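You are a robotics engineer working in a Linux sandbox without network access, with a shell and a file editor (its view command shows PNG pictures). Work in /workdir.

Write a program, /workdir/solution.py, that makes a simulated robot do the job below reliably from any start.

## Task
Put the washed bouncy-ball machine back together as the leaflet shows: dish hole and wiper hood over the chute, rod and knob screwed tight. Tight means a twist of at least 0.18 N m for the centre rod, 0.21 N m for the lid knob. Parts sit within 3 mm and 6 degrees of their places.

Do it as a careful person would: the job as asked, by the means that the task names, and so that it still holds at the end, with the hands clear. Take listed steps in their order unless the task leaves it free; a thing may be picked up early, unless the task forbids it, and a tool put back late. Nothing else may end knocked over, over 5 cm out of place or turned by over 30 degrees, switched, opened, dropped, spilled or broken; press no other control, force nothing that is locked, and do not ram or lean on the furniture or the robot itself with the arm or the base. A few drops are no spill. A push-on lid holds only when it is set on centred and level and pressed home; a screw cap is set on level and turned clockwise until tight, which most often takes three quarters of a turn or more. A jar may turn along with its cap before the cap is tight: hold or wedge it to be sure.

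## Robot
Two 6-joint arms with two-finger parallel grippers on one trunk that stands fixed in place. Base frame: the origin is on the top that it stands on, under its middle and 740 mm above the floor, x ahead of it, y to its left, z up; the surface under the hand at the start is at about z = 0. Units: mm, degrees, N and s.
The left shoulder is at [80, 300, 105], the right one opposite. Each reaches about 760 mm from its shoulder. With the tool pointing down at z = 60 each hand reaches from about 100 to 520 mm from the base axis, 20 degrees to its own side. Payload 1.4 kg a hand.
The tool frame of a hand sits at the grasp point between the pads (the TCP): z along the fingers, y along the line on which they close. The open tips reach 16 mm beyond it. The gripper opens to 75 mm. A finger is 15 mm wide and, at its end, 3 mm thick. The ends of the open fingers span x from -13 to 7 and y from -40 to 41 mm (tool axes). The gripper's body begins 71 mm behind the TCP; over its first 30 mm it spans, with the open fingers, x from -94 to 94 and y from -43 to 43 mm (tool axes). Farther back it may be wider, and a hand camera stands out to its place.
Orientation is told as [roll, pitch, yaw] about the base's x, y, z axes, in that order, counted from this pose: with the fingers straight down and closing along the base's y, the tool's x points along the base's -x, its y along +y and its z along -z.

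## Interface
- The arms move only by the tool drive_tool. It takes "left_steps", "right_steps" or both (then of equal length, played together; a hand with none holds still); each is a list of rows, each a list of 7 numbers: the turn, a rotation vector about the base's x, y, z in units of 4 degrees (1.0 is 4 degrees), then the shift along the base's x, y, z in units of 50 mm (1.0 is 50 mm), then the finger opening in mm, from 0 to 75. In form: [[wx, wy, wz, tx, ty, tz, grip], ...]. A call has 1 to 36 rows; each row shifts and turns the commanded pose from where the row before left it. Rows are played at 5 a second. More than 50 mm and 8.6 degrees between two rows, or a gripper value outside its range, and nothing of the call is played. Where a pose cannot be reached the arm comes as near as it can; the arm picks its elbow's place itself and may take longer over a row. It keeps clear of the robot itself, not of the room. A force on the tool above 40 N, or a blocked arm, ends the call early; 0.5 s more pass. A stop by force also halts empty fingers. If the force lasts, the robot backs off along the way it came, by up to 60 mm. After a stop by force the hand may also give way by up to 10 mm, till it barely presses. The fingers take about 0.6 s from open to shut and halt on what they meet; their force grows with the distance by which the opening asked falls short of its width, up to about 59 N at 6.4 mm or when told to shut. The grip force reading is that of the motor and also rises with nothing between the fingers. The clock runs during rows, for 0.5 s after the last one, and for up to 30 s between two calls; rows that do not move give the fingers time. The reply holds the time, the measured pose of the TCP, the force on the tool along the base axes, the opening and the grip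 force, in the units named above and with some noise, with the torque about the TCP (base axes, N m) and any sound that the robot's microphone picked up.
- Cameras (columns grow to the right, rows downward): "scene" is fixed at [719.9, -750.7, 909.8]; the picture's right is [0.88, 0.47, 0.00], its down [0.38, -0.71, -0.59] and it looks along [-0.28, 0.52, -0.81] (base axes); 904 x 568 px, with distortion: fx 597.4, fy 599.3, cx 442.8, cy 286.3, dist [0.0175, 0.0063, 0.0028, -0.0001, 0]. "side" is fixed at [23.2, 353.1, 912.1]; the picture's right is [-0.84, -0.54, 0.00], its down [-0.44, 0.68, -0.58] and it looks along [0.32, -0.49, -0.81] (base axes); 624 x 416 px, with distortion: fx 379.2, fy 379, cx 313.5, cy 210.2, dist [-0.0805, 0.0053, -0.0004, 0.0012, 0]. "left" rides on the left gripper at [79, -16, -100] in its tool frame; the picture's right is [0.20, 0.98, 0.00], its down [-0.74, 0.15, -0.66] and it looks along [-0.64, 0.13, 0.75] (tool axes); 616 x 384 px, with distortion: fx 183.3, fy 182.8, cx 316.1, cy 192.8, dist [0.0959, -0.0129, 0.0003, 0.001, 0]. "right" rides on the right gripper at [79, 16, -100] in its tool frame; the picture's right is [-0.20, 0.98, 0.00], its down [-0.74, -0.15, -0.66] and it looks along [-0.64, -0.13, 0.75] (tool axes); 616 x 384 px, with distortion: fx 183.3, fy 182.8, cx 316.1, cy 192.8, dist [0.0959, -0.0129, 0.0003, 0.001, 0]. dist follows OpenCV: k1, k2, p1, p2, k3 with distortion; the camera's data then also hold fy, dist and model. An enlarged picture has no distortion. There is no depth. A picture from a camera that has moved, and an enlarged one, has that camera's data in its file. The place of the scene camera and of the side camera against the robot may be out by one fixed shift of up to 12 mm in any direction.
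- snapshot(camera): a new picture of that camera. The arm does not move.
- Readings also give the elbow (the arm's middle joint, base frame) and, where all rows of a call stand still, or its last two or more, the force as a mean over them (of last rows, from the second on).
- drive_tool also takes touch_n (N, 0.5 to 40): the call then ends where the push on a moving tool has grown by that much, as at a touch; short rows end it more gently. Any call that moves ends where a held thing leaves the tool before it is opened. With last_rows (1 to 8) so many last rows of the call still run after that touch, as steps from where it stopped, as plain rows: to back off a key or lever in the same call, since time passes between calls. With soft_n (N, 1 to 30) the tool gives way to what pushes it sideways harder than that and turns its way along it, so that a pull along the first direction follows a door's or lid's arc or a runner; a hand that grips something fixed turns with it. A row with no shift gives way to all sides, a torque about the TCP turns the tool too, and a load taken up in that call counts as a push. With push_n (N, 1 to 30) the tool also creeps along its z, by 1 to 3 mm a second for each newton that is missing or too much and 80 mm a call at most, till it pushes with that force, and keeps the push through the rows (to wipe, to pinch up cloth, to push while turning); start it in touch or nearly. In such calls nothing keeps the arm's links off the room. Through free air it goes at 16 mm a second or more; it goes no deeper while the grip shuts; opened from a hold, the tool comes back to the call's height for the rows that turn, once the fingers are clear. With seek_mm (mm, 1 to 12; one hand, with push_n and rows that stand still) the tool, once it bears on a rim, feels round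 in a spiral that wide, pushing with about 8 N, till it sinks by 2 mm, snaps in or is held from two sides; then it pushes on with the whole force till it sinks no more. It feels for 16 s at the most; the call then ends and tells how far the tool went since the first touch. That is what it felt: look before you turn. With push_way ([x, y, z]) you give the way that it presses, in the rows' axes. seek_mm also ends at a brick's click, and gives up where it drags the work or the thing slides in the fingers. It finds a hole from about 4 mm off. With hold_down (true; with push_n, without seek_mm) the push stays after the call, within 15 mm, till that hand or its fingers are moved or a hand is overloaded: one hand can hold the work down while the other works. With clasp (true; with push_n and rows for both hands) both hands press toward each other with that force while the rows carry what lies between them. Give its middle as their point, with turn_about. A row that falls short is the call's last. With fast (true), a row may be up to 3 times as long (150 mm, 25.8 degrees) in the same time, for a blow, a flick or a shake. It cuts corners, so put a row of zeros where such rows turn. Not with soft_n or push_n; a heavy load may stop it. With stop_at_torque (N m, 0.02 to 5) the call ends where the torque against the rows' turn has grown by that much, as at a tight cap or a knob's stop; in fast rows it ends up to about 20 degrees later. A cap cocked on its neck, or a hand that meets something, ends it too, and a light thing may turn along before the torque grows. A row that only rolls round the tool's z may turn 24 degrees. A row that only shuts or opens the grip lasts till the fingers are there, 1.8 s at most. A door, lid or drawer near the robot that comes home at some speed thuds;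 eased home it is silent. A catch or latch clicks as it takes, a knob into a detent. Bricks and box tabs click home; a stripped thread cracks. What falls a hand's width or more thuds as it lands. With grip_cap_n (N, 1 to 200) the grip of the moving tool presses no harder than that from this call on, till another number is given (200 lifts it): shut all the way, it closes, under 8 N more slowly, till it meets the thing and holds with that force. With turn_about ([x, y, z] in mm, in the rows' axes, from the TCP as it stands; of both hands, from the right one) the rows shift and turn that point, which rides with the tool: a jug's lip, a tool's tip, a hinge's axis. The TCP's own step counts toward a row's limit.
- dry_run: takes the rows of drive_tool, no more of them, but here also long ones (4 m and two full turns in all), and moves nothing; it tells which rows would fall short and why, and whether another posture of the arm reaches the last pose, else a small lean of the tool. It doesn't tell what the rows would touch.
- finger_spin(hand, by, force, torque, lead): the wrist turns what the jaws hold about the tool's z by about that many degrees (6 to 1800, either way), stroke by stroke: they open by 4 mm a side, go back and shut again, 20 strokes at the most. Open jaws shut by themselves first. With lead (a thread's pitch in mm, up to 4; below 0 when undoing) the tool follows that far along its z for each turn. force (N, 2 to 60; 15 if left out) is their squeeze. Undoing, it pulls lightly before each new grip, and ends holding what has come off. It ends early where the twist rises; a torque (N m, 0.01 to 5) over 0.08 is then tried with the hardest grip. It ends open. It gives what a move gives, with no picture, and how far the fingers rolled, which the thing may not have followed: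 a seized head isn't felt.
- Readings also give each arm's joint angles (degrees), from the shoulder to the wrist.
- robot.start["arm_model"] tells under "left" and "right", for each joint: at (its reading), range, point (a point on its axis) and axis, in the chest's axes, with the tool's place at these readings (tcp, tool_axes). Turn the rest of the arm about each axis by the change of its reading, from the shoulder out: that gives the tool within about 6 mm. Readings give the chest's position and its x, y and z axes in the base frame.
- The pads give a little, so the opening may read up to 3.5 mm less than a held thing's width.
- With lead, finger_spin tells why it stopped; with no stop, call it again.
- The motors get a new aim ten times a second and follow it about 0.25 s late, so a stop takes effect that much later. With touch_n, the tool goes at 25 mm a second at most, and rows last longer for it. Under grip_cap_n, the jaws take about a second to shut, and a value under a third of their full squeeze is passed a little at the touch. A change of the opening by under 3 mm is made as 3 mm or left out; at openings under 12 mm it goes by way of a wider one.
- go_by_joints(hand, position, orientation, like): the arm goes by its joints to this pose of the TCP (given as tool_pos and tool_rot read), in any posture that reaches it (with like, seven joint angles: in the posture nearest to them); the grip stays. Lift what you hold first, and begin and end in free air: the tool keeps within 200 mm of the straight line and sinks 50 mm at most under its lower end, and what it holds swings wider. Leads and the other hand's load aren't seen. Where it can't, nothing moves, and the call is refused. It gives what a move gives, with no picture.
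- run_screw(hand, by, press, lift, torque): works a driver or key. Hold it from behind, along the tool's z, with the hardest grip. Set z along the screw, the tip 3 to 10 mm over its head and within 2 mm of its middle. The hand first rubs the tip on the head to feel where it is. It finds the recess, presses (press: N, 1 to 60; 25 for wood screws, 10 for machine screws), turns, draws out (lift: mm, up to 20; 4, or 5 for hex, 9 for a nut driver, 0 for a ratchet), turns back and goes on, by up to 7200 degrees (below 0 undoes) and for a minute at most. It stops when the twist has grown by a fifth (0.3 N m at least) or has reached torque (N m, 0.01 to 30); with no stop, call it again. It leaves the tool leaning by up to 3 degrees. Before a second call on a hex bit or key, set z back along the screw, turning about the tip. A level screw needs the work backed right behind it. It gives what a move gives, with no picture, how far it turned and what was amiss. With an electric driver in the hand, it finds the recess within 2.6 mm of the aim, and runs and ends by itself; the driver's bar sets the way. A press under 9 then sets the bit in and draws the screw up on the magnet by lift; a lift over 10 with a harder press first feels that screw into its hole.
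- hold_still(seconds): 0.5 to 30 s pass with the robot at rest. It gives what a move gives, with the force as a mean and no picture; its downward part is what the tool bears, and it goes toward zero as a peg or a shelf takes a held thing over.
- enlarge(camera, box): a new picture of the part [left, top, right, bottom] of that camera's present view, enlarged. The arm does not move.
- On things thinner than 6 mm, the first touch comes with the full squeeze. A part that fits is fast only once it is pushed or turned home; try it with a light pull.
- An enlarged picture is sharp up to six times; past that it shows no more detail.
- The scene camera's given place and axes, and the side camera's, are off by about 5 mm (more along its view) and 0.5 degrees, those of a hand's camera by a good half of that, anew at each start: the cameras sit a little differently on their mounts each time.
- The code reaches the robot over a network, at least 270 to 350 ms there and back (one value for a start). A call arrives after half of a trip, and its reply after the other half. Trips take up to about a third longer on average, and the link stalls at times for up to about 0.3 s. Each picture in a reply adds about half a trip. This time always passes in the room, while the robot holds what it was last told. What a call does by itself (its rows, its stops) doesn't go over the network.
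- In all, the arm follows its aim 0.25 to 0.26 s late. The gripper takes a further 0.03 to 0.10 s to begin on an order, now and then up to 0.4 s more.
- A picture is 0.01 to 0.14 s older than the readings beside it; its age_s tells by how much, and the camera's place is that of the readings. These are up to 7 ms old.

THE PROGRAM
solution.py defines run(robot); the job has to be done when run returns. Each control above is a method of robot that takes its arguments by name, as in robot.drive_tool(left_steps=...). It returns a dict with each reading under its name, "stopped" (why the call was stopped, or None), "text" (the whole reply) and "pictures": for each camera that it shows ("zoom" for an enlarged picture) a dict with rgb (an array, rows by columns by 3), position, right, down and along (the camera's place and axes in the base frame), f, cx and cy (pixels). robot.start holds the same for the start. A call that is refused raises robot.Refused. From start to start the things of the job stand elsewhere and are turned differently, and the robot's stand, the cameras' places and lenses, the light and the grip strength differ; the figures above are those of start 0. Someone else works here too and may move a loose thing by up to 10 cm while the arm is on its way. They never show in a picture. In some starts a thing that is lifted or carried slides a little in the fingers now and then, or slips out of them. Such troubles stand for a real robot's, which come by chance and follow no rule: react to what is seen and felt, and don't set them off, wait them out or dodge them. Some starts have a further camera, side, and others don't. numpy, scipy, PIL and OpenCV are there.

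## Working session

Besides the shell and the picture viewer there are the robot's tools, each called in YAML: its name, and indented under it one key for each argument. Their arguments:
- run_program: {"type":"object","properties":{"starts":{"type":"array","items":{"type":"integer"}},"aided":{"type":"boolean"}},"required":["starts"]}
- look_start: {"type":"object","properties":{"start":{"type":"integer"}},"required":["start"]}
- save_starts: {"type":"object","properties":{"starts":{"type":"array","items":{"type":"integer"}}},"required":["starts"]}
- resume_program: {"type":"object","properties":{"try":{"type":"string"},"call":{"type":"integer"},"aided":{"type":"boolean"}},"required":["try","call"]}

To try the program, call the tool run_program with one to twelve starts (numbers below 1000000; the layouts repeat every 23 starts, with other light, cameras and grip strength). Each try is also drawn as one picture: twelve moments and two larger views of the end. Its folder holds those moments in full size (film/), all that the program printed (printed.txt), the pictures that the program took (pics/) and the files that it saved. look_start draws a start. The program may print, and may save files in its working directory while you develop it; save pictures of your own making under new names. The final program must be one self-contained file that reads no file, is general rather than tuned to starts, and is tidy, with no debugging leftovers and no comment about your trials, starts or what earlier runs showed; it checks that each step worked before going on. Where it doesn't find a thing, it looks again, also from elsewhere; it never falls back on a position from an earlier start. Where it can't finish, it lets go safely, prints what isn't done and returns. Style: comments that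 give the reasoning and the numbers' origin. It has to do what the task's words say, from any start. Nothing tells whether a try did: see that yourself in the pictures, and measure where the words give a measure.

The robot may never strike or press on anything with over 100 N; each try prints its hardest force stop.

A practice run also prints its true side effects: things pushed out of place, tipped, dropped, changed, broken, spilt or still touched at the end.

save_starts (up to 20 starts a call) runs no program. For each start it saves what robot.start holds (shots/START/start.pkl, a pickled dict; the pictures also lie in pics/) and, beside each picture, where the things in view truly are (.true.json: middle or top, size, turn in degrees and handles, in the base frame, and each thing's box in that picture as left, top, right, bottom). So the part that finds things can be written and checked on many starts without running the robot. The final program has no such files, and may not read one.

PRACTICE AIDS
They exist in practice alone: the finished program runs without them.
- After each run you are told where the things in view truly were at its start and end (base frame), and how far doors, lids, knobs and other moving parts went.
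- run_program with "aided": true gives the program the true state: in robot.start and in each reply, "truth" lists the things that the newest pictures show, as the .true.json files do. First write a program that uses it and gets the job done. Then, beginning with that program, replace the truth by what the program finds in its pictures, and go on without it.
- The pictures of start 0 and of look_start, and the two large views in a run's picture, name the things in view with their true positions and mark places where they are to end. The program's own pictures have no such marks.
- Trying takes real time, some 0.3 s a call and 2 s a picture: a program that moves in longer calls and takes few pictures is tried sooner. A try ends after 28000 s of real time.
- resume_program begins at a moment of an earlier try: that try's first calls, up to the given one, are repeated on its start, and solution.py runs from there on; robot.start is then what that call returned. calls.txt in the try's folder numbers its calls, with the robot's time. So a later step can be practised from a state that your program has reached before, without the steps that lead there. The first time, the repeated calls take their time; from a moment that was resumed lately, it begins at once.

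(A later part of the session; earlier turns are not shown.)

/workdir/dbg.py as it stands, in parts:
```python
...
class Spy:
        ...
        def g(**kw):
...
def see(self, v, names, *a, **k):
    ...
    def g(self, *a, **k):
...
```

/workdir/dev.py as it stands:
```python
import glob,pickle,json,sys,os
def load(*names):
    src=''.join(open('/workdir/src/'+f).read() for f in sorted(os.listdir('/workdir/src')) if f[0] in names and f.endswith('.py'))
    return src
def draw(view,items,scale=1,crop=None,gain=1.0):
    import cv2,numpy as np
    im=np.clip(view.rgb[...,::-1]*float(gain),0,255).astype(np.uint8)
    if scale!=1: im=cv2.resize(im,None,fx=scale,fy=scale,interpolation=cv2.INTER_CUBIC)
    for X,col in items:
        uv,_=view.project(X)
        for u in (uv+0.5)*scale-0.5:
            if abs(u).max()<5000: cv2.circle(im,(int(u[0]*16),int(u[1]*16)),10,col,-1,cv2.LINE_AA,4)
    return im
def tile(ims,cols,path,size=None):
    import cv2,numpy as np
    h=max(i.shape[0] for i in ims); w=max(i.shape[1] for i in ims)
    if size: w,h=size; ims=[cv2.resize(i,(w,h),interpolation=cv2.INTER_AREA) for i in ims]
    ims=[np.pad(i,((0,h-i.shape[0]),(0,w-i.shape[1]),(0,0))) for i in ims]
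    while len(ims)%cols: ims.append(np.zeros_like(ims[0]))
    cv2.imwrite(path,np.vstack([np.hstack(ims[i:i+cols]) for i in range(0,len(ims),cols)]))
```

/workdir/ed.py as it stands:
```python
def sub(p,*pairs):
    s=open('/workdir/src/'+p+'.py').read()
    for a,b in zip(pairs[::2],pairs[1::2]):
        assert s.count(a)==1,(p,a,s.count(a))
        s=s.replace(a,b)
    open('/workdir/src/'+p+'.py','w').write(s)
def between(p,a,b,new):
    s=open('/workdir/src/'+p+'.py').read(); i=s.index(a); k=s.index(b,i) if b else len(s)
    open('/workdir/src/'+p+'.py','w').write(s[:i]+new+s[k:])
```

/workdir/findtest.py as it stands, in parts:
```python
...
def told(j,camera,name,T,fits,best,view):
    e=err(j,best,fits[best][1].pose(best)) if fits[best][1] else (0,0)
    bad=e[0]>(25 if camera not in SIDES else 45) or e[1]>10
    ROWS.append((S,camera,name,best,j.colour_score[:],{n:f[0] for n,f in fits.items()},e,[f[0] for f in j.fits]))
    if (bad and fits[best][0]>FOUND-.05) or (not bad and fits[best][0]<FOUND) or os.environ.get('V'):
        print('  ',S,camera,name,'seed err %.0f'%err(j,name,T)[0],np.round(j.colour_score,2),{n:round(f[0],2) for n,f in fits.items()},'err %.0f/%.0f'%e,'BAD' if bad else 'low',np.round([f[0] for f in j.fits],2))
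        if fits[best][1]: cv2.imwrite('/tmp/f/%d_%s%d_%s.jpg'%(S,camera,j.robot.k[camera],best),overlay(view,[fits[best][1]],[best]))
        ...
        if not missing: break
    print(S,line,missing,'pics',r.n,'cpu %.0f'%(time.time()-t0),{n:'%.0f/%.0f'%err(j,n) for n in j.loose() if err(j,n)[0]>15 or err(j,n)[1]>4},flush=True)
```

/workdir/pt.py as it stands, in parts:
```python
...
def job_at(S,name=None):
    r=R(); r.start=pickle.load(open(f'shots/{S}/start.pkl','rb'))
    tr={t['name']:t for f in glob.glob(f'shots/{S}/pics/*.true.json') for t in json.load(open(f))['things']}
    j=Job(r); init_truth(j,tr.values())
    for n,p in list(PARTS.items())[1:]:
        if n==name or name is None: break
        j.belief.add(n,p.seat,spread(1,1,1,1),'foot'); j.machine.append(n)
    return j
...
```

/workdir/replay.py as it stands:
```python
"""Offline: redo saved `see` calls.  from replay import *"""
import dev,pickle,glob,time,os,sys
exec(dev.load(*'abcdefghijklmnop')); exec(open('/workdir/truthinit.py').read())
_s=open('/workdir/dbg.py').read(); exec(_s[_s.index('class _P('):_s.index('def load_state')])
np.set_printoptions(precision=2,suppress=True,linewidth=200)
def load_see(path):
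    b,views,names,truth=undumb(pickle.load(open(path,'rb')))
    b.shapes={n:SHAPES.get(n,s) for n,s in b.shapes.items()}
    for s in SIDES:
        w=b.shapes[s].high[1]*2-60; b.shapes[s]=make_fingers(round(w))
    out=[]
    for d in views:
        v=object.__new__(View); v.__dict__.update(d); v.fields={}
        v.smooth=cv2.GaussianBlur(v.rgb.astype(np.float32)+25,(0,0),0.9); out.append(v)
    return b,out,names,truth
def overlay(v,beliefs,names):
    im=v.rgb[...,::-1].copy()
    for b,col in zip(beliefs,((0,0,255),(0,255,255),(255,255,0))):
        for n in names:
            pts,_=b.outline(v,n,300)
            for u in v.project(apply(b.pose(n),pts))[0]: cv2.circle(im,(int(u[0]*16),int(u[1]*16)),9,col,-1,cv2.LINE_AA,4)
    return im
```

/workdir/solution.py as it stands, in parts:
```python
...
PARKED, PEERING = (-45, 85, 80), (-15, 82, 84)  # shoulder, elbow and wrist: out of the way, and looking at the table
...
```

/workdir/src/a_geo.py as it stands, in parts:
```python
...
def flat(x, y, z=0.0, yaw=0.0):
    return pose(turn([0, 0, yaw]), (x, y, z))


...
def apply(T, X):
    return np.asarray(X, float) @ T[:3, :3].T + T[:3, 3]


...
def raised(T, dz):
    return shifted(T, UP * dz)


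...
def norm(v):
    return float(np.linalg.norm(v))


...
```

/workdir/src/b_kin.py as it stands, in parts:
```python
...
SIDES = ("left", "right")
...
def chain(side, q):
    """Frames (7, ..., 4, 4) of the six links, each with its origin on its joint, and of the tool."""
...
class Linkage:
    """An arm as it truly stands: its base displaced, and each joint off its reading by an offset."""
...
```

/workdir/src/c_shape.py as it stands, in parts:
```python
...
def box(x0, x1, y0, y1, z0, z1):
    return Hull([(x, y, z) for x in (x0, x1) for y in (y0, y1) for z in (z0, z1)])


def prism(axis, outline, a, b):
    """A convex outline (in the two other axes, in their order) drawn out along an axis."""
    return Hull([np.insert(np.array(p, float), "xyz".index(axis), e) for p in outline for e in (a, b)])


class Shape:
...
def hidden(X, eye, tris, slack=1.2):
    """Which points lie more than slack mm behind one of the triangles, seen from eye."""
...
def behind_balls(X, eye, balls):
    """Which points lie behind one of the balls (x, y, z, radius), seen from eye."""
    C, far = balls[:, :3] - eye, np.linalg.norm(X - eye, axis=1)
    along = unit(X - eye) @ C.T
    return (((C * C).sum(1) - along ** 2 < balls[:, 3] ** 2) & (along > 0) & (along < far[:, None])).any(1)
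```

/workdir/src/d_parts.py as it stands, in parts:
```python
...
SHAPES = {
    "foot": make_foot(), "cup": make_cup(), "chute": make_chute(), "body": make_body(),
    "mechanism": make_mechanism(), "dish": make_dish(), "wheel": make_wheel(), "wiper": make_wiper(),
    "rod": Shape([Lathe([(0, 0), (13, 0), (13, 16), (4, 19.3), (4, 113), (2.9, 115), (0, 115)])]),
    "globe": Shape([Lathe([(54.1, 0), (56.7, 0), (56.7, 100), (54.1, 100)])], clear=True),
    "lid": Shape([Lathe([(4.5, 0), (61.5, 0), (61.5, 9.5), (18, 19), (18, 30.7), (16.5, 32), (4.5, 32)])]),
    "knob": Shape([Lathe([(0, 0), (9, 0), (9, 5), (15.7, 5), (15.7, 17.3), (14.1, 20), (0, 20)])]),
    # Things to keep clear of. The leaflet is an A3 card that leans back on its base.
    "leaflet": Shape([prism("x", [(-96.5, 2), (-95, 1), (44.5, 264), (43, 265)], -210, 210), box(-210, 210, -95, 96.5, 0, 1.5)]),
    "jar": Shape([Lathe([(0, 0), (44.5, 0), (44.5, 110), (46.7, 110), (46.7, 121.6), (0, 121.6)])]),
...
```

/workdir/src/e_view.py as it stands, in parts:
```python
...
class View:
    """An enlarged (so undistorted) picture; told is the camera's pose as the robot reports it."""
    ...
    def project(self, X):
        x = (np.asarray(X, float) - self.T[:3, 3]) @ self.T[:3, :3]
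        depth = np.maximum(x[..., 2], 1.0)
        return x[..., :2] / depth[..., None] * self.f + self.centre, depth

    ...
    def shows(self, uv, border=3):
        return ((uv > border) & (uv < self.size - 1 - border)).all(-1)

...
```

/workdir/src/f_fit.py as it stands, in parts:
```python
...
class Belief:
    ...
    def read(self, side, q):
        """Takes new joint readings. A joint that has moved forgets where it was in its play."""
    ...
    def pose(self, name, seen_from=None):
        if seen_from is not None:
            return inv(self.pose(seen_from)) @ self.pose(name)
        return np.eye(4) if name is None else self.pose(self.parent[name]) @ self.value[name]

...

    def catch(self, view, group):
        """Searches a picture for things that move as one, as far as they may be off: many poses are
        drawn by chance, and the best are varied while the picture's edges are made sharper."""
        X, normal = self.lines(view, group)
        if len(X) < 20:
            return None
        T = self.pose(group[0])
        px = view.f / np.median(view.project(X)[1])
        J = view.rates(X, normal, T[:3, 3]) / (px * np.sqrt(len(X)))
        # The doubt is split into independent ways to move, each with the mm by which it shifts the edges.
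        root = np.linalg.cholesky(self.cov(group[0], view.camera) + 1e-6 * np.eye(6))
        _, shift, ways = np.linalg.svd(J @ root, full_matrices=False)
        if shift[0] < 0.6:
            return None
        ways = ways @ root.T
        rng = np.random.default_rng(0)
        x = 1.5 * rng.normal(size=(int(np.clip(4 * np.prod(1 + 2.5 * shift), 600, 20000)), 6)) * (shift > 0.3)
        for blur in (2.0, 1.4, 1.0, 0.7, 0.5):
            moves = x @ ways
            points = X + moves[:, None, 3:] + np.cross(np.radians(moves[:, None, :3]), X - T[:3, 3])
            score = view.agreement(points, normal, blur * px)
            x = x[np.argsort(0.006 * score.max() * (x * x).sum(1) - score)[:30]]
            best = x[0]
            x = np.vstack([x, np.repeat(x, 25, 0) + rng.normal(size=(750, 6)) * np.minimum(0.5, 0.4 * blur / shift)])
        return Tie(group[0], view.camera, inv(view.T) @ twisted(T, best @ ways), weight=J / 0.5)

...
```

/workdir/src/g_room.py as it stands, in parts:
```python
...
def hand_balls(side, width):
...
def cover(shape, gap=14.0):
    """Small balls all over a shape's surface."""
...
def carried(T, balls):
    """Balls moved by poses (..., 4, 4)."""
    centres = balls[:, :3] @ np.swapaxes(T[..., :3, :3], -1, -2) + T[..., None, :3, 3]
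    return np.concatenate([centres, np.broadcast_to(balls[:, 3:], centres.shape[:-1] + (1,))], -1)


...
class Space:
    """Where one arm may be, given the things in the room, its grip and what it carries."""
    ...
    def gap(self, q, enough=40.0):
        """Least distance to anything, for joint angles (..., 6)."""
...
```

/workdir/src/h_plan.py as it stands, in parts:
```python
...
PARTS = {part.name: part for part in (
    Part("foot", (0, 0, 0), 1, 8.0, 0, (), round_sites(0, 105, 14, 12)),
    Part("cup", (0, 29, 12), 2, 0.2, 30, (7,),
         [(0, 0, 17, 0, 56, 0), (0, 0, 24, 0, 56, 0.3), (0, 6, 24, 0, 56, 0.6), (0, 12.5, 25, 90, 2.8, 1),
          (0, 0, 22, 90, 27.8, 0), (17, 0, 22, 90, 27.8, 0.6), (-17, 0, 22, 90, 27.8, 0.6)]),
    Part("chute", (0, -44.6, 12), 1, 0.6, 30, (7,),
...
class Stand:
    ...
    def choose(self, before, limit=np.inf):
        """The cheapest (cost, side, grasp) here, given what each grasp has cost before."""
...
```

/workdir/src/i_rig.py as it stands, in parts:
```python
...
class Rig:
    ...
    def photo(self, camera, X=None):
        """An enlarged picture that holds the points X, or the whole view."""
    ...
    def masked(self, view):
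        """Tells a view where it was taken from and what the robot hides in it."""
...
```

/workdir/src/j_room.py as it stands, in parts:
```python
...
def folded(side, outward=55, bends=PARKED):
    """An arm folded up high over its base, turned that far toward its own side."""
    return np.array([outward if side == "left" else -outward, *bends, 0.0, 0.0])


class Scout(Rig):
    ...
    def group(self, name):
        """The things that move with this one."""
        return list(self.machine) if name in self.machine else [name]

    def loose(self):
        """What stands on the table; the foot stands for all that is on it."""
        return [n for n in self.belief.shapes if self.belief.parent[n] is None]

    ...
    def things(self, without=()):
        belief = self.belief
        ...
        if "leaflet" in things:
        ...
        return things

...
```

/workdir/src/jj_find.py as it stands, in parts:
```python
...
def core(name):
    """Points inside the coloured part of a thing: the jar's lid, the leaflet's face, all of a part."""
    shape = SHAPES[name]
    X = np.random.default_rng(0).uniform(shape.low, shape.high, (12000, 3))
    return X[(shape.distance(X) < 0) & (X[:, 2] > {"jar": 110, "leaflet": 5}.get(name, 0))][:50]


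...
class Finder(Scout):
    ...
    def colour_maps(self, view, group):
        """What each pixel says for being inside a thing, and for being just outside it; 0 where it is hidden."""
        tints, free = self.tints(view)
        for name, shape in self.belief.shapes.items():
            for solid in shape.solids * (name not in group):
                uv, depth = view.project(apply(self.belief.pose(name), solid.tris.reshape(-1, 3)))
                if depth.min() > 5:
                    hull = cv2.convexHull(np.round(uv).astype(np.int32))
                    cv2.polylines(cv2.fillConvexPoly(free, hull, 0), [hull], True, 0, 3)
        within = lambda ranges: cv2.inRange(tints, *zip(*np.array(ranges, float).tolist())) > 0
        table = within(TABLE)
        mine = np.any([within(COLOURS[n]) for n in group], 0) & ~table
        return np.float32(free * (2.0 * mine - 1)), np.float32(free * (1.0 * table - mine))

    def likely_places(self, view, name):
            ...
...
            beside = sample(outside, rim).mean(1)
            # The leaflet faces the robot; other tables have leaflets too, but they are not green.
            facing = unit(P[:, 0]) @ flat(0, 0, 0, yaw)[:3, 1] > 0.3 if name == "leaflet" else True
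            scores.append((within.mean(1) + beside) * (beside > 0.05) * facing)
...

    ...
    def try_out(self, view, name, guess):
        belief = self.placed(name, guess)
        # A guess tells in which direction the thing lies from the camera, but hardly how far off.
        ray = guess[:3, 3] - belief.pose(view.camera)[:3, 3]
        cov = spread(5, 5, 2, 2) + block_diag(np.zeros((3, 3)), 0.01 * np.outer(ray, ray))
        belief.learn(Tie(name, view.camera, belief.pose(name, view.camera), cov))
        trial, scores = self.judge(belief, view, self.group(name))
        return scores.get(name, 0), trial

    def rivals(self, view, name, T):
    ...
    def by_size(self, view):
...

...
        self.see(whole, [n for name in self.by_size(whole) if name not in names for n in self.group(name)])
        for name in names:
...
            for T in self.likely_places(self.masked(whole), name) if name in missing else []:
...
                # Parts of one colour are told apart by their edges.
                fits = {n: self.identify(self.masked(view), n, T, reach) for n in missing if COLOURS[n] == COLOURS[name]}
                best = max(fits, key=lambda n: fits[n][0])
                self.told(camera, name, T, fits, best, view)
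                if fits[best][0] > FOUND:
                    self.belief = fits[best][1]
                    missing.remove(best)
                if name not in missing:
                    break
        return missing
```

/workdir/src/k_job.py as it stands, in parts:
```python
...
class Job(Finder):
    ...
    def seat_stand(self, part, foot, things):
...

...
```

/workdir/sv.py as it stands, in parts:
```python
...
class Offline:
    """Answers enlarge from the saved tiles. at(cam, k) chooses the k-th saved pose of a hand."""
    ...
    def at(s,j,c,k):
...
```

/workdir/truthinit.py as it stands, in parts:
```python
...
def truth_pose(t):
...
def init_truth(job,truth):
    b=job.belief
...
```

```bash
cd /workdir; python3 - <<'E'
exec(open('/workdir/ed.py').read())
sub('d_parts','''Shape([prism("x", [(-96.5, 2), (-95, 1), (44.5, 264), (43, 265)], -210, 210), box(-210, 210, -95, 96.5, 0, 1.5)])''','''Shape([prism("x", [(-96.9, 1.8), (-96, 1.3), (51.5, 259.4), (50.6, 259.9)], -210.4, 210.4)])''',
'an A3 card that leans back on its base.','an A3 card that leans back by 30 degrees.')
sub('jj_find','''    """Points inside the coloured part of a thing: the jar's lid, the leaflet's face, all of a part."""''','''    """Points inside the coloured part of a thing; of the jar that is the lid alone."""''',
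'''{"jar": 110, "leaflet": 5}.get(name, 0))''','''(110 if name == "jar" else 0))''',
'''        return np.float32(free * (2.0''','''        if group == ["leaflet"]:  # its print counts as paper
            paper = mine.astype(np.uint8) * free
            for outline in cv2.findContours(paper, cv2.RETR_EXTERNAL, cv2.CHAIN_APPROX_SIMPLE)[0]:
                cv2.fillConvexPoly(paper, cv2.convexHull(outline), 1)
            mine = (paper > 0) & ~table
        return np.float32(free * (2.0''',
'''        return scores.get(name, 0), trial
''','''        # A few edges fit anywhere, so a good part of the thing has to be in sight.
        return scores.get(name, 0) * min(1, trial.in_view(view, self.group(name)) / 0.6), trial
''')
sub('f_fit','''    def catch(self, view, group):''','''    def in_view(self, view, group):
        """The share of these things that is in the picture and not hidden by anything else."""
        view.T = self.pose(view.camera)
        X = np.vstack([apply(self.pose(n), cover(self.shapes[n])[:, :3]) for n in group])
        X = X[::len(X) // 150 + 1]
        uv, depth = view.project(X)
        others = [apply(self.pose(n), shape.tris) for n, shape in self.shapes.items() if n not in group and not shape.clear]
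        free = ~behind_balls(X, view.T[:3, 3], view.arms) & ~hidden(X, view.T[:3, 3], np.vstack(others))
        return float((view.shows(uv) & (depth > 20) & free).mean())

    def catch(self, view, group):''')
E
cat >> findtest.py <<'E'
pickle.dump(ROWS,open('/tmp/rows_%d.pkl'%ROWS[0][0],'wb'))
E
sed -i 's/ROWS.append((S,camera,name,best,j.colour_score\[:\]/ROWS.append((S,camera,name,best,j.cs/' findtest.py
python3 - <<'E'
exec(open('/workdir/ed.py').read())
sub('jj_find','''places.append(flat(*P[i, 0], yaws[k])); self.colour_score.append(scores.max())''','''places.append((flat(*P[i, 0], yaws[k]), scores.max()))''',
'''            self.colour_score = []
            for T in self''','''            for T, self.cs in self''')
E
sed -i 's/np.round(j.colour_score,2)/round(j.cs,2)/; s/err(j,n)\[0\]>15/err(j,n)[0]>27/' findtest.py
(S='range(23,35)' python3 - < findtest.py > /tmp/a.txt 2>&1 &  S='range(35,46)' python3 - < findtest.py > /tmp/b.txt 2>&1; wait); cat /tmp/a.txt /tmp/b.txt | cut -c1-220
```

```text
   23 scene dish seed err 15 2.0 {'dish': 0.84} err 9/91 BAD [0.84 0.83 0.81 0.8 ]
23  s0:1 l2:1 r2:0 [] pics 23 cpu 27 {'dish': '7/91'}
   24 scene leaflet seed err 15 1.19 {'leaflet': 0.27} err 15/8 low [0.27]
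   24 scene knob seed err 2 1.88 {'knob': 0.54} err 2/0 low [0.54]
24  s0:7 l2:1 r2:0 [] pics 38 cpu 42 {}
   25 scene body seed err 22 1.47 {'body': 0.48, 'lid': 0.17} err 18/0 low [0.17]
   25 scene foot seed err 34 0.63 {'foot': 0.41} err 15/0 low [0.41 0.41 0.31]
   25 scene globe seed err 2 0.73 {'globe': 0.55} err 21/0 low [0.55]
   25 left body seed err 14 1.34 {'body': 0.55} err 14/89 BAD [0.55 0.49 0.44 0.35]
   25 left dish seed err 23 1.55 {'dish': 0.49} err 20/1 low [0.49 0.49 0.49 0.48]
   25 left globe seed err 21 0.53 {'globe': 0.51} err 22/0 low [0.51]
   25 right globe seed err 26 0.4 {'globe': 0.39} err 17/0 low [0.39]
25  s0:6 l2:3 r2:1 l1:1 r1:0 [] pics 48 cpu 50 {'chute': '9/4'}
   26 left globe seed err 16 0.38 {'globe': 0.26} err 17/0 low [0.26]
   26 right globe seed err 13 0.83 {'globe': 0.54} err 3/0 low [0.54]
26  s0:7 l2:2 r2:1 l1:1 r1:1 r0:0 [] pics 35 cpu 31 {}
   27 scene globe seed err 32 1.05 {'globe': 0.55} err 11/0 low [0.55]
27  s0:1 l2:1 r2:1 l1:1 r1:0 [] pics 22 cpu 33 {}
28  s0:1 l2:0 [] pics 16 cpu 19 {}
   29 scene cup seed err 10 1.79 {'cup': 0.53} err 11/1 low [0.53 0.17]
29  s0:2 l2:1 r2:0 [] pics 20 cpu 27 {}
30  s0:2 l2:0 [] pics 16 cpu 20 {}
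31  s0:0 [] pics 15 cpu 16 {}
   32 scene foot seed err 23 0.79 {'foot': 0.32} err 11/1 low [0.32 0.18 0.22]
32  s0:5 l2:0 [] pics 24 cpu 30 {}
   33 scene lid seed err 15 0.71 {'lid': 0.46} err 15/0 low [0.46]
33  s0:6 l2:1 r2:0 [] pics 31 cpu 42 {}
34  s0:1 l2:0 [] pics 19 cpu 25 {}
35  s0:1 l2:1 r2:1 l1:1 r1:1 r0:1 l0:1 ['mechanism'] pics 40 cpu 42 {}
   36 scene leaflet seed err 130 1.1 {'leaflet': 0.62} err 103/0 BAD [0.62]
   36 left lid seed err 5 1.75 {'lid': 0.53} err 4/0 low [0.53]
   36 right dish seed err 30 0.82 {'dish': 0.32} err 7/9 low [0.3  0.32 0.31]
   36 left dish seed err 13 1.24 {'dish': 0.63} err 10/11 BAD [0.63 0.62 0.6  0.57]
36  s0:3 l2:2 r2:2 l1:2 r1:2 r0:2 l0:1 ['lid'] pics 34 cpu 33 {'leaflet': '94/0', 'dish': '10/11'}
   37 left jar seed err 14 1.09 {'jar': 0.44} err 6/0 low [0.44]
   37 left body seed err 12 1.42 {'body': 0.76} err 13/90 BAD [0.76 0.69 0.53 0.37]
   37 right jar seed err 9 0.87 {'jar': 0.45} err 8/0 low [0.45]
37  s0:2 l2:1 r2:1 l1:0 [] pics 22 cpu 26 {'body': '4/90'}
   38 left globe seed err 30 0.49 {'globe': 0.4} err 16/0 low [0.4]
   38 right globe seed err 16 0.79 {'globe': 0.45} err 1/0 low [0.45]
38  s0:2 l2:2 r2:1 l1:0 [] pics 29 cpu 34 {}
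   39 scene knob seed err 6 1.84 {'knob': 0.51} err 7/0 low [0.51]
   39 scene globe seed err 33 1.16 {'globe': 0.5} err 12/0 low [0.5]
   39 scene globe seed err 65 0.61 {'globe': 0.18} err 16/0 low [0.18]
   39 left dish seed err 27 0.74 {'dish': 0.51} err 6/0 low [0.51 0.45 0.4  0.4 ]
   39 left globe seed err 26 0.55 {'globe': 0.52} err 10/0 low [0.52]
39  s0:6 l2:2 r2:1 l1:1 r1:0 [] pics 37 cpu 41 {}
   40 scene globe seed err 33 0.58 {'globe': 0.07} err 7/0 low [0.07]
   40 left globe seed err 16 0.4 {'globe': 0.53} err 10/0 low [0.53]
   40 right globe seed err 18 1.13 {'globe': 0.54} err 13/0 low [0.54]
40  s0:4 l2:1 r2:1 l1:1 r1:1 r0:0 [] pics 35 cpu 35 {}
41  s0:0 [] pics 16 cpu 20 {}
   42 scene wheel seed err 16 1.04 {'wheel': 0.92} err 19/89 BAD [0.92 0.92 0.91 0.91]
   42 scene leaflet seed err 27 1.22 {'leaflet': 0.91} err 26/1 BAD [0.91]
   42 scene mechanism seed err 87 1.46 {'mechanism': 0.13, 'chute': 0.42, 'rod': 0.09} err 17/1 low [0.09]
   42 scene chute seed err 28 1.46 {'mechanism': 0.13, 'chute': 0.42, 'rod': 0.13} err 17/1 low [0.13]
   42 left mechanism seed err 25 1.44 {'mechanism': 0.53} err 12/0 low [0.53 0.26 0.15 0.14]
   42 right mechanism seed err 8 1.58 {'mechanism': 0.51} err 7/0 low [0.51 0.35 0.21 0.14]
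42  s0:4 l2:1 r2:1 l1:1 r1:1 r0:1 l0:1 ['mechanism'] pics 47 cpu 59 {'wheel': '16/89'}
43  s0:1 l2:0 [] pics 18 cpu 25 {}
44  s0:0 [] pics 18 cpu 16 {}
   45 scene jar seed err 10 0.95 {'jar': 0.39} err 4/0 low [0.39]
45  s0:1 l2:1 r2:0 [] pics 18 cpu 27 {}
```

```bash
cd /workdir; cat > /tmp/t.py <<'E'
exec(open('sv.py').read())
R=pickle.load(open('/tmp/rows_23.pkl','rb'))+pickle.load(open('/tmp/rows_35.pkl','rb'))
for n in COLOURS:
    t=[(round(f[b],2),round(cs,1)) for S,c,name,b,cs,f,e,_ in R if b==n and e[0]<30 and f[b]>0]; w=[(round(f[b],2),round(cs,1)) for S,c,name,b,cs,f,e,_ in R if b==n and e[0]>=30]
    fm=lambda l:' '.join('%.2f/%.1f'%x for x in l)
    print('%-9s'%n,'true',fm(sorted(t)[:8]),'| false',len(w),fm(sorted(w)[::-1][:5]))
print([(S,c,name,b,round(cs,1),round(f[b],2),round(e[0])) for S,c,name,b,cs,f,e,_ in R if S==35 and 'mech' in name])
r=Offline(35); j=Finder(r); init_truth(j,r.truth.values()); ims=[]
for c,k in (('scene',0),('left',2),('right',2)):
    r.at(j,c,k); j.see(j.photo(c),j.by_size(j.photo(c))); v=j.photo(c,j.belief.pose('mechanism')[:3,3]+100*np.vstack([np.eye(3),-np.eye(3)])); ims.append(overlay(v,[j.belief],['mechanism']))
ims+=[cv2.imread('/tmp/f/%s.jpg'%n) for n in ('42_left2_mechanism','36_left2_lid','24_scene0_knob')]
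dev.tile(ims,3,'view/a.png',(616,385))
E
python3 - < /tmp/t.py
```

```text
wheel     true 0.66/0.9 0.77/1.3 0.83/1.0 0.89/0.9 0.89/1.5 0.89/1.9 0.90/1.4 0.91/1.5 | false 1 0.08/0.3
jar       true 0.39/1.0 0.44/1.1 0.45/0.9 0.61/0.7 0.63/1.2 0.64/1.1 0.65/1.1 0.66/1.2 | false 1 0.57/1.1
leaflet   true 0.27/1.2 0.70/1.2 0.73/1.4 0.74/1.4 0.75/1.5 0.78/1.5 0.79/1.2 0.81/1.2 | false 12 0.62/1.1 0.48/1.1 0.46/0.8 0.37/0.9 0.28/1.1
body      true 0.19/1.4 0.48/1.5 0.55/1.3 0.69/1.7 0.72/1.6 0.73/1.8 0.76/1.4 0.79/1.5 | false 8 0.36/0.9 0.28/0.3 0.22/1.0 0.20/0.7 0.19/0.9
lid       true 0.46/0.7 0.53/1.8 0.64/1.3 0.70/0.8 0.73/2.0 0.74/2.0 0.76/1.6 0.78/2.0 | false 9 0.24/0.6 0.22/0.7 0.22/0.5 0.21/0.4 0.20/0.3
foot      true 0.32/0.8 0.41/0.6 0.61/0.9 0.63/1.5 0.69/1.7 0.69/1.8 0.70/1.5 0.71/1.4 | false 8 0.16/0.9 0.14/0.9 0.12/0.6 0.11/0.8 0.09/0.4
dish      true 0.09/0.4 0.29/0.4 0.32/0.8 0.49/1.6 0.50/0.9 0.51/0.7 0.63/1.2 0.64/1.6 | false 23 0.39/0.8 0.30/0.8 0.23/0.4 0.22/0.6 0.21/0.3
wiper     true 0.60/1.8 0.63/1.8 0.64/1.4 0.70/1.8 0.70/2.0 0.73/1.9 0.74/0.8 0.74/1.6 | false 0 
cup       true 0.53/1.8 0.57/1.6 0.65/0.8 0.81/1.7 0.81/1.8 0.82/1.6 0.82/1.8 0.85/1.9 | false 0 
knob      true 0.51/1.8 0.54/1.9 0.55/1.3 0.56/2.0 0.57/1.9 0.57/1.9 0.59/1.8 0.59/1.8 | false 0 
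globe     true 0.07/0.6 0.18/0.6 0.26/0.4 0.39/0.4 0.40/0.5 0.45/0.8 0.50/1.2 0.51/0.5 | false 10 0.24/0.4 0.23/0.7 0.22/0.6 0.20/0.6 0.19/0.3
mechanism true 0.32/1.4 0.51/1.6 0.53/1.4 0.61/1.6 0.61/2.0 0.62/2.0 0.63/1.8 0.64/1.7 | false 46 0.46/1.4 0.44/1.5 0.35/0.9 0.33/1.6 0.31/1.1
chute     true 0.42/1.5 0.42/1.5 0.56/1.3 0.65/1.3 0.70/2.0 0.71/1.9 0.72/2.0 0.72/2.0 | false 30 0.39/1.6 0.39/1.1 0.32/1.4 0.30/1.8 0.30/1.8
rod       true 0.63/1.2 0.64/1.2 0.76/1.2 0.78/1.2 0.80/1.7 0.81/1.7 0.82/1.3 0.82/1.6 | false 33 0.28/1.3 0.28/1.2 0.24/1.1 0.24/1.0 0.23/1.6
[(35, 'scene', 'mechanism', 'chute', np.float32(1.6), 0.73, 4), (35, 'scene', 'mechanism', 'rod', np.float32(1.5), 0.12, 491), (35, 'scene', 'mechanism', 'mechanism', np.float32(1.4), 0.2, 176), (35, 'left', 'mechanism', 'mechanism', np.float32(1.2), 0.2, 316), (35, 'left', 'mechanism', 'mechanism', np.float32(1.2), 0.17, 698), (35, 'left', 'mechanism', 'mechanism', np.float32(1.2), 0.08, 761), (35, 'right', 'mechanism', 'mechanism', np.float32(1.2), 0.24, 109), (35, 'right', 'mechanism', 'mechanism', np.float32(1.2), 0.14, 520), (35, 'right', 'mechanism', 'mechanism', np.float32(1.1), 0.13, 644), (35, 'left', 'mechanism', 'mechanism', np.float32(1.2), 0.19, 690), (35, 'left', 'mechanism', 'mechanism', np.float32(1.1), 0.13, 755), (35, 'left', 'mechanism', 'mechanism', np.float32(1.1), 0.31, 739), (35, 'right', 'mechanism', 'mechanism', np.float32(1.0), 0.16, 728), (35, 'right', 'mechanism', 'mechanism', np.float32(1.0), 0.17, 470), (35, 'right', 'mechanism', 'mechanism', np.float32(0.9), 0.35, 1061), (35, 'right', 'mechanism', 'mechanism', np.float32(1.0), 0.19, 1097), (35, 'right', 'mechanism', 'mechanism', np.float32(0.8), 0.2, 824), (35, 'right', 'mechanism', 'mechanism', np.float32(0.6), 0.21, 1019), (35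, 'left', 'mechanism', 'mechanism', np.float32(1.1), 0.28, 732), (35, 'left', 'mechanism', 'mechanism', np.float32(1.0), 0.1, 640), (35, 'left', 'mechanism', 'mechanism', np.float32(0.8), 0.11, 636)]
```

View /workdir/view/a.png

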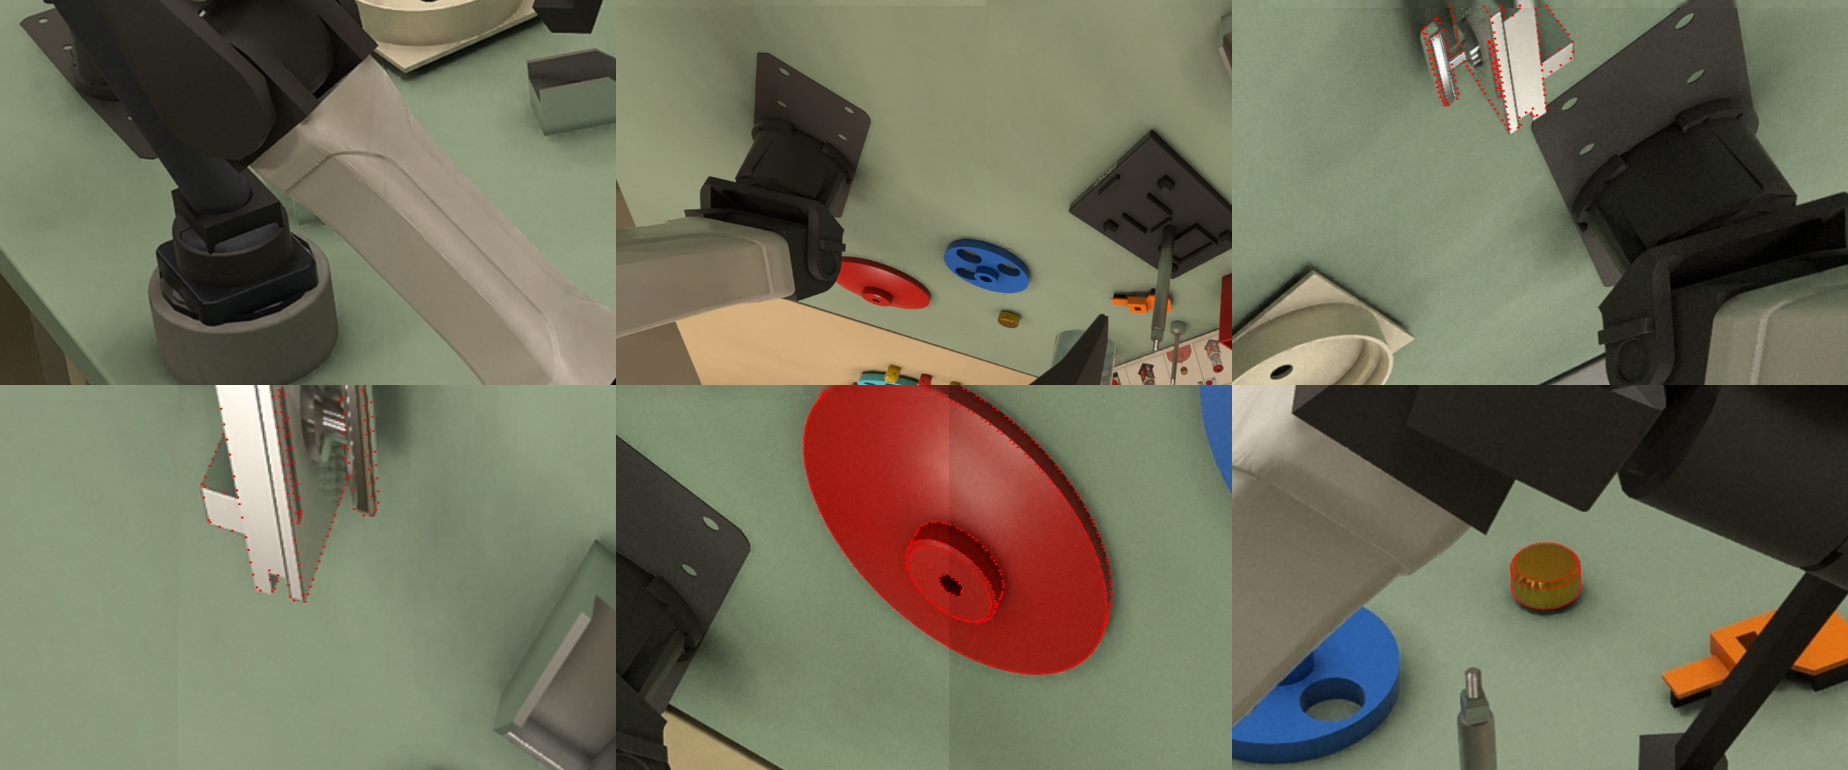

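```bash
cd /workdir; cat > /tmp/map.py <<'E'
exec(open('pt.py').read())
j=job_at(0)
for n in list(j.belief.shapes):
    if n not in SIDES: del j.belief.shapes[n]
out={}
for x in (220,280,340,400,460):
  for y in (0,100,200):
    line='%d %3d '%(x,y)
    for yaw in range(-180,180,30):
        F=flat(x,y,0,yaw); things={'foot':(SHAPES['foot'],F,0)}; cs=[]
        for n,p in list(PARTS.items())[1:]:
            own={s:np.array([g.cost for g in p.grasps]) for s in SIDES}
            b=j.seat_stand(p,F,things).choose(own); cs.append(b[0] if b else 30); things[n]=(p.shape,F@raised(p.seat,-p.thread),0)
        out[x,y,yaw]=cs; k=int(np.argmax(cs)); line+=' %2.0f%-3s'%(min(99,sum(cs)),list(PARTS)[1+k][:3])
    print(line,flush=True)
pickle.dump(out,open('/tmp/map.pkl','wb'))
E
python3 - < /tmp/map.py > /tmp/map.txt 2>&1 &
cat > /tmp/t.py <<'E'
exec(open('sv.py').read())
LOW=(-8,86,85)
for b in (PEERING,LOW,(-5,86,86),(10,62,86),(25,50,86)):
    f=chain('left',folded('left',0,b)); h=carried(f[6],hand_balls('left',75)); print(b,f[6][:3,3],f[6][:3,2],(h[:,2]-h[:,3]).min())
poses=[(-50,PEERING),(-70,PEERING),(-60,LOW),(-80,LOW),(-30,LOW),(0,PEERING),(0,LOW),(45,LOW),(90,LOW),(-25,(10,62,86))]
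M=[];N=[]
for S in range(23,46):
    r=Offline(S); j=Finder(r); init_truth(j,r.truth.values()); names=j.loose(); m=[]
    for c in SIDES: r.at(j,c,0)
    for out,b in poses:
        row=[]
        for c in SIDES:
            for s in SIDES: j.belief.read(s,folded(s))
            j.belief.read(c,folded(c,out,b)); v=j.masked(View(c+' eye',r.sets[c][0][1][0][1]))
            row.append([j.belief.in_view(v,[n])>(.7 if n=='leaflet' else .9) for n in names])
        m.append(np.any(row,0))
    M.append(np.array(m)); N+=[(S,n) for n in names]
M=np.hstack(M); print(M.mean(1)); left=np.ones(M.shape[1],bool)
for _ in range(5):
    k=M[:,left].sum(1).argmax(); left&=~M[k]; print(poses[k],left.sum(),[N[i] for i in np.flatnonzero(left)][:12])
E
python3 - < /tmp/t.py; wait; echo '        '$(for a in $(seq -180 30 150); do printf '%5d ' $a; done); cat /tmp/map.txt
```

```text
(-15, 82, 84) [291.77 300.   279.46] [ 0.48  0.   -0.87] 262.5037656945289
(-8, 86, 85) [298.61 300.   233.39] [ 0.29  0.   -0.96] 216.39919869079782
(-5, 86, 86) [300.77 300.   221.54] [ 0.22  0.   -0.97] 204.68452223829306
(10, 62, 86) [389.53 300.   258.48] [ 0.37  0.   -0.93] 241.41726915601856
(25, 50, 86) [449.33 300.   224.1 ] [ 0.33  0.   -0.95] 207.06408194598748
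[0.82 0.78 0.68 0.62 0.72 0.53 0.51 0.17 0.01 0.54]
(-50, (-15, 82, 84)) 59 [(23, 'chute'), (23, 'wheel'), (23, 'lid'), (24, 'foot'), (25, 'chute'), (25, 'wheel'), (25, 'globe'), (26, 'cup'), (26, 'body'), (26, 'dish'), (26, 'globe'), (27, 'wiper')]
(-70, (-15, 82, 84)) 18 [(23, 'wheel'), (26, 'dish'), (27, 'lid'), (28, 'lid'), (31, 'lid'), (31, 'rod'), (34, 'lid'), (35, 'lid'), (36, 'body'), (36, 'dish'), (37, 'jar'), (38, 'lid')]
(45, (-8, 86, 85)) 11 [(23, 'wheel'), (26, 'dish'), (27, 'lid'), (28, 'lid'), (31, 'lid'), (36, 'dish'), (37, 'jar'), (39, 'lid'), (39, 'jar'), (43, 'lid'), (45, 'dish')]
(-30, (-8, 86, 85)) 10 [(26, 'dish'), (27, 'lid'), (28, 'lid'), (31, 'lid'), (36, 'dish'), (37, 'jar'), (39, 'lid'), (39, 'jar'), (43, 'lid'), (45, 'dish')]
(-50, (-15, 82, 84)) 10 [(26, 'dish'), (27, 'lid'), (28, 'lid'), (31, 'lid'), (36, 'dish'), (37, 'jar'), (39, 'lid'), (39, 'jar'), (43, 'lid'), (45, 'dish')]
         -180 -150 -120 -90 -60 -30 0 30 60 90 120 150
220   0  14glo 14glo 13glo 16cup 13glo 14glo 14glo 13glo 13glo 15wip 13glo 13glo
220 100  16glo 44chu 17glo 16glo 15glo 15glo 16glo 16glo 16glo 16glo 15glo 14glo
220 200  45glo 99chu 74chu 46glo 45glo 44glo 45glo 45glo 45glo 46glo 45glo 44glo
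280   0  14glo 13glo 14glo 16cup 14glo 13glo 14glo 13glo 13glo 17chu 13glo 13glo
280 100  15glo 14glo 15chu 16cup 14glo 13glo 15glo 14glo 15glo 16glo 14glo 13glo
280 200  16glo 18glo 46chu 19glo 17glo 16glo 16glo 18glo 18glo 18glo 17glo 16glo
340   0  16glo 15glo 16glo 18glo 16glo 15glo 16glo 15glo 18chu 45chu 18chu 15glo
340 100  14wip 14glo 14cup 15cup 15cup 13wip 14wip 14glo 16chu 16chu 14chu 13wip
340 200  14wip 15glo 16glo 15glo 16cup 14wip 14wip 16glo 16glo 16glo 15glo 14wip
400   0  44glo 44glo 44glo 45glo 44glo 44glo 44glo 44glo 72chu 73chu 72chu 44glo
400 100  15wip 15cup 16cup 15cup 16cup 15wip 15wip 17chu 44chu 44chu 17chu 15wip
400 200  14wip 16cup 15mec 15mec 16cup 15wip 14wip 16chu 18chu 20mec 16chu 14wip
460   0  45glo 47glo 46glo 47glo 46glo 47glo 45glo 73chu 74chu 76chu 74chu 73chu
460 100  44glo 45glo 46glo 45glo 46glo 46glo 44glo 73chu 73chu 74chu 73chu 73chu
460 200  18glo 18glo 18glo 18glo 18glo 18glo 17glo 45chu 47chu 74chu 46chu 19chu
```

```bash
cd /workdir
cat src/jj_find.py | sed -n 95,175p; cat /tmp/map.txt | head -3
```

```text
        P = P[(sample(inside, view.project(P + inner[:12] * [0.3, 0.3, 1])[0]) > 0).mean(1) > 0.15]
        if len(P) == 0:
            return []
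        ways, scores = unit(ring(4, 0)[0][:, :2]), []
        yaws = range(0, whole_turn(name), 30 if step < 20 else 15)
        for yaw in yaws:
            uv, depth = view.project(P + apply(flat(0, 0, 0, yaw), corners))
            rim = np.take_along_axis(uv, np.einsum("nik,jk->nji", uv, ways).argmax(-1)[..., None], 1)
            rim += ways * (2 + 1.2 * step * view.f / depth.mean(1))[:, None, None]
            rim = np.concatenate([rim, (rim + np.roll(rim, 1, 1)) / 2], 1)
            within = sample(inside, view.project(P + apply(flat(0, 0, 0, yaw), inner))[0])
            beside = sample(outside, rim).mean(1)
            # The leaflet faces the robot; other tables have leaflets too, but they are not green.
            facing = unit(P[:, 0]) @ flat(0, 0, 0, yaw)[:3, 1] > 0.3 if name == "leaflet" else True
            scores.append((within.mean(1) + beside) * (beside > 0.05) * facing)
        scores, places = np.array(scores), []
        while scores.max() > 0.3 and len(places) < 3:
            k, i = np.unravel_index(scores.argmax(), scores.shape)
            places.append((flat(*P[i, 0], yaws[k]), scores.max()))
            scores[:, np.linalg.norm(P[:, 0] - P[i, 0], axis=1) < 30 + 6 * step] = 0
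        return places

    def placed(self, name, T):
        belief = self.belief.copy()
        belief.add(name, T, UNSURE)
        belief.shapes[name] = SHAPES[name]
        return belief

    def identify(self, view, name, T, reach):
        """Tries a thing every way round within reach of T. The best fit: its score and its belief."""
        group, middle = self.group(name), SHAPES[name].middle * [1, 1, 0]
        grid = np.linspace(-reach, reach, 21)
        shifts = np.stack(np.meshgrid(grid, grid, [0.0]), -1).reshape(-1, 1, 3)
        guesses = []
        for yaw in range(0, whole_turn(name), 15) if name != "leaflet" else range(-12, 13, 3):
            guess = twisted(T, np.r_[UP * yaw, 0, 0, 0], apply(T, middle))
            X, normal = self.placed(name, guess).lines(view, group)
            if len(X) > 20:
                px = view.f / np.median(view.project(X)[1])
                scores = view.agreement(X + shifts, normal, max(reach / 10, 0.035 * SHAPES[name].radius) * px)
                guesses.append((-scores.max(), yaw, shifted(guess, shifts[scores.argmax(), 0])))
        fits, yaws = [], []
        for _, yaw, guess in sorted(guesses, key=lambda guess: guess[:2]):
            if len(fits) < 3 and all(abs(wrap(yaw - other, whole_turn(name))) > 25 for other in yaws):
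                fits.append(self.try_out(view, name, guess))
                yaws.append(yaw)
        score, belief = max(fits, key=lambda fit: fit[0], default=(0, None))
        if score > SEEN:
            fits = sorted([(score, belief)] + self.rivals(view, name, belief.pose(name)), key=lambda fit: -fit[0])
            self.fits = fits
            return fits[0]
        self.fits = fits
        return score, belief

    def try_out(self, view, name, guess):
        belief = self.placed(name, guess)
        # A guess tells in which direction the thing lies from the camera, but hardly how far off.
        ray = guess[:3, 3] - belief.pose(view.camera)[:3, 3]
        cov = spread(5, 5, 2, 2) + block_diag(np.zeros((3, 3)), 0.01 * np.outer(ray, ray))
        belief.learn(Tie(name, view.camera, belief.pose(name, view.camera), cov))
        trial, scores = self.judge(belief, view, self.group(name))
        # A few edges fit anywhere, so a good part of the thing has to be in sight.
        return scores.get(name, 0) * min(1, trial.in_view(view, self.group(name)) / 0.6), trial

    def rivals(self, view, name, T):
        """Fits of a part turned by quarters; some show their way round only by a hole or a slot."""
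        yaws = range(90, whole_turn(name) * (name in PARTS), 90)
        return [self.try_out(view, name, twisted(T, np.r_[UP * yaw, 0, 0, 0], apply(T, SHAPES[name].middle))) for yaw in yaws]

    def by_size(self, view):
        return sorted(self.loose(), key=lambda name: -len(self.belief.lines(view, [name])[0]) * (name in PARTS))

    def spot(self, camera, names):
        """Looks for these things with one camera. Returns those that it didn't find."""
        whole, missing = self.photo(camera), list(names)
        self.see(whole, [n for name in self.by_size(whole) if name not in names for n in self.group(name)])
        for name in names:
            for T, self.cs in self.likely_places(self.masked(whole), name) if name in missing else []:
                reach = 12 + 0.15 * SHAPES[name].radius
                X = apply(T, ring(np.hypot(*SHAPES[name].corners[:, :2].T).max() + reach, 0)[0])
                view = self.photo(camera, np.vstack([X, X + UP * max(SHAPES[n].high[2] + PARTS[n].seat[2, 3] * (n != name) if n in PARTS else SHAPES[n].high[2] for n in self.group(name))]))
220   0  14glo 14glo 13glo 16cup 13glo 14glo 14glo 13glo 13glo 15wip 13glo 13glo
220 100  16glo 44chu 17glo 16glo 15glo 15glo 16glo 16glo 16glo 16glo 15glo 14glo
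220 200  45glo 99chu 74chu 46glo 45glo 44glo 45glo 45glo 45glo 46glo 45glo 44glo
```

```bash
cd /workdir; cat > /tmp/t.py <<'E'
exec(open('sv.py').read())
poses=[(o,r) for o in (-70,-55,-25,0,25,55,85) for r in (-80,-40,0,40,80)]
def fq(c,o,r):
    q=folded(c,o,PEERING); q[5]=r if c=='left' else -r; return q
M=[];N=[]; rng=np.random.default_rng(0)
for S in range(23,46):
    r=Offline(S); j=Finder(r); init_truth(j,r.truth.values()); names=j.loose(); m=[]
    for c in SIDES: r.at(j,c,0)
    for o,ro in poses:
        row=[]
        for c in SIDES:
            for s in SIDES: j.belief.read(s,folded(s))
            j.belief.read(c,fq(c,o,ro)); v=j.masked(View(c+' eye',r.sets[c][0][1][0][1]))
            row.append([j.belief.in_view(v,[n])>(.7 if n=='leaflet' else .85) for n in names])
        m.append(np.any(row,0))
    M.append(np.array(m)); N+=[(S,n) for n in names]
M=np.hstack(M); print(M.mean(1).reshape(7,5)); left=np.ones(M.shape[1],bool)
for _ in range(5):
    k=M[:,left].sum(1).argmax(); left&=~M[k]; print(poses[k],left.sum(),[N[i] for i in np.flatnonzero(left)][:8])
sp=Space(Linkage('left'),{},75)
for p in [(-70,0),(-55,40),(-55,-40),(0,80),(0,-80),(55,80),(55,-80)]:
    q=fq('left',*p); h=carried(chain('left',q)[6],hand_balls('left',75)); print(p,sp.gap(q),(h[:,2]-h[:,3]).min(),np.linalg.norm(h[:,:2]-[60,300],axis=1).max())
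E
python3 - < /tmp/t.py
```

```text
[[0.8  0.79 0.79 0.88 0.62]
 [0.85 0.79 0.84 0.82 0.87]
 [0.68 0.69 0.68 0.79 0.77]
 [0.47 0.46 0.54 0.66 0.68]
 [0.26 0.23 0.29 0.54 0.57]
 [0.09 0.06 0.09 0.23 0.43]
 [0.03 0.   0.   0.07 0.21]]
(-70, 40) 38 [(23, 'jar'), (25, 'knob'), (26, 'dish'), (27, 'globe'), (27, 'lid'), (28, 'lid'), (30, 'cup'), (30, 'leaflet')]
(-25, -40) 10 [(26, 'dish'), (27, 'lid'), (28, 'lid'), (31, 'lid'), (36, 'dish'), (37, 'foot'), (37, 'jar'), (39, 'jar')]
(-25, -80) 3 [(37, 'foot'), (37, 'jar'), (39, 'jar')]
(-55, 80) 1 [(39, 'jar')]
(0, 80) 0 []
(-70, 0) [40.15] 262.5037656945289 282.0336835305885
(-55, 40) [79.38] 255.91514248732392 297.6889073362424
(-55, -40) [59.03] 255.91514248732392 297.6889073362424
(0, 80) [144.63] 263.6950878194186 308.3823082776571
(0, -80) [144.63] 263.6950878194186 308.3823082776571
(55, 80) [120.7] 263.6950878194186 308.3823082776571
(55, -80) [120.7] 263.6950878194186 308.38230827765705
```

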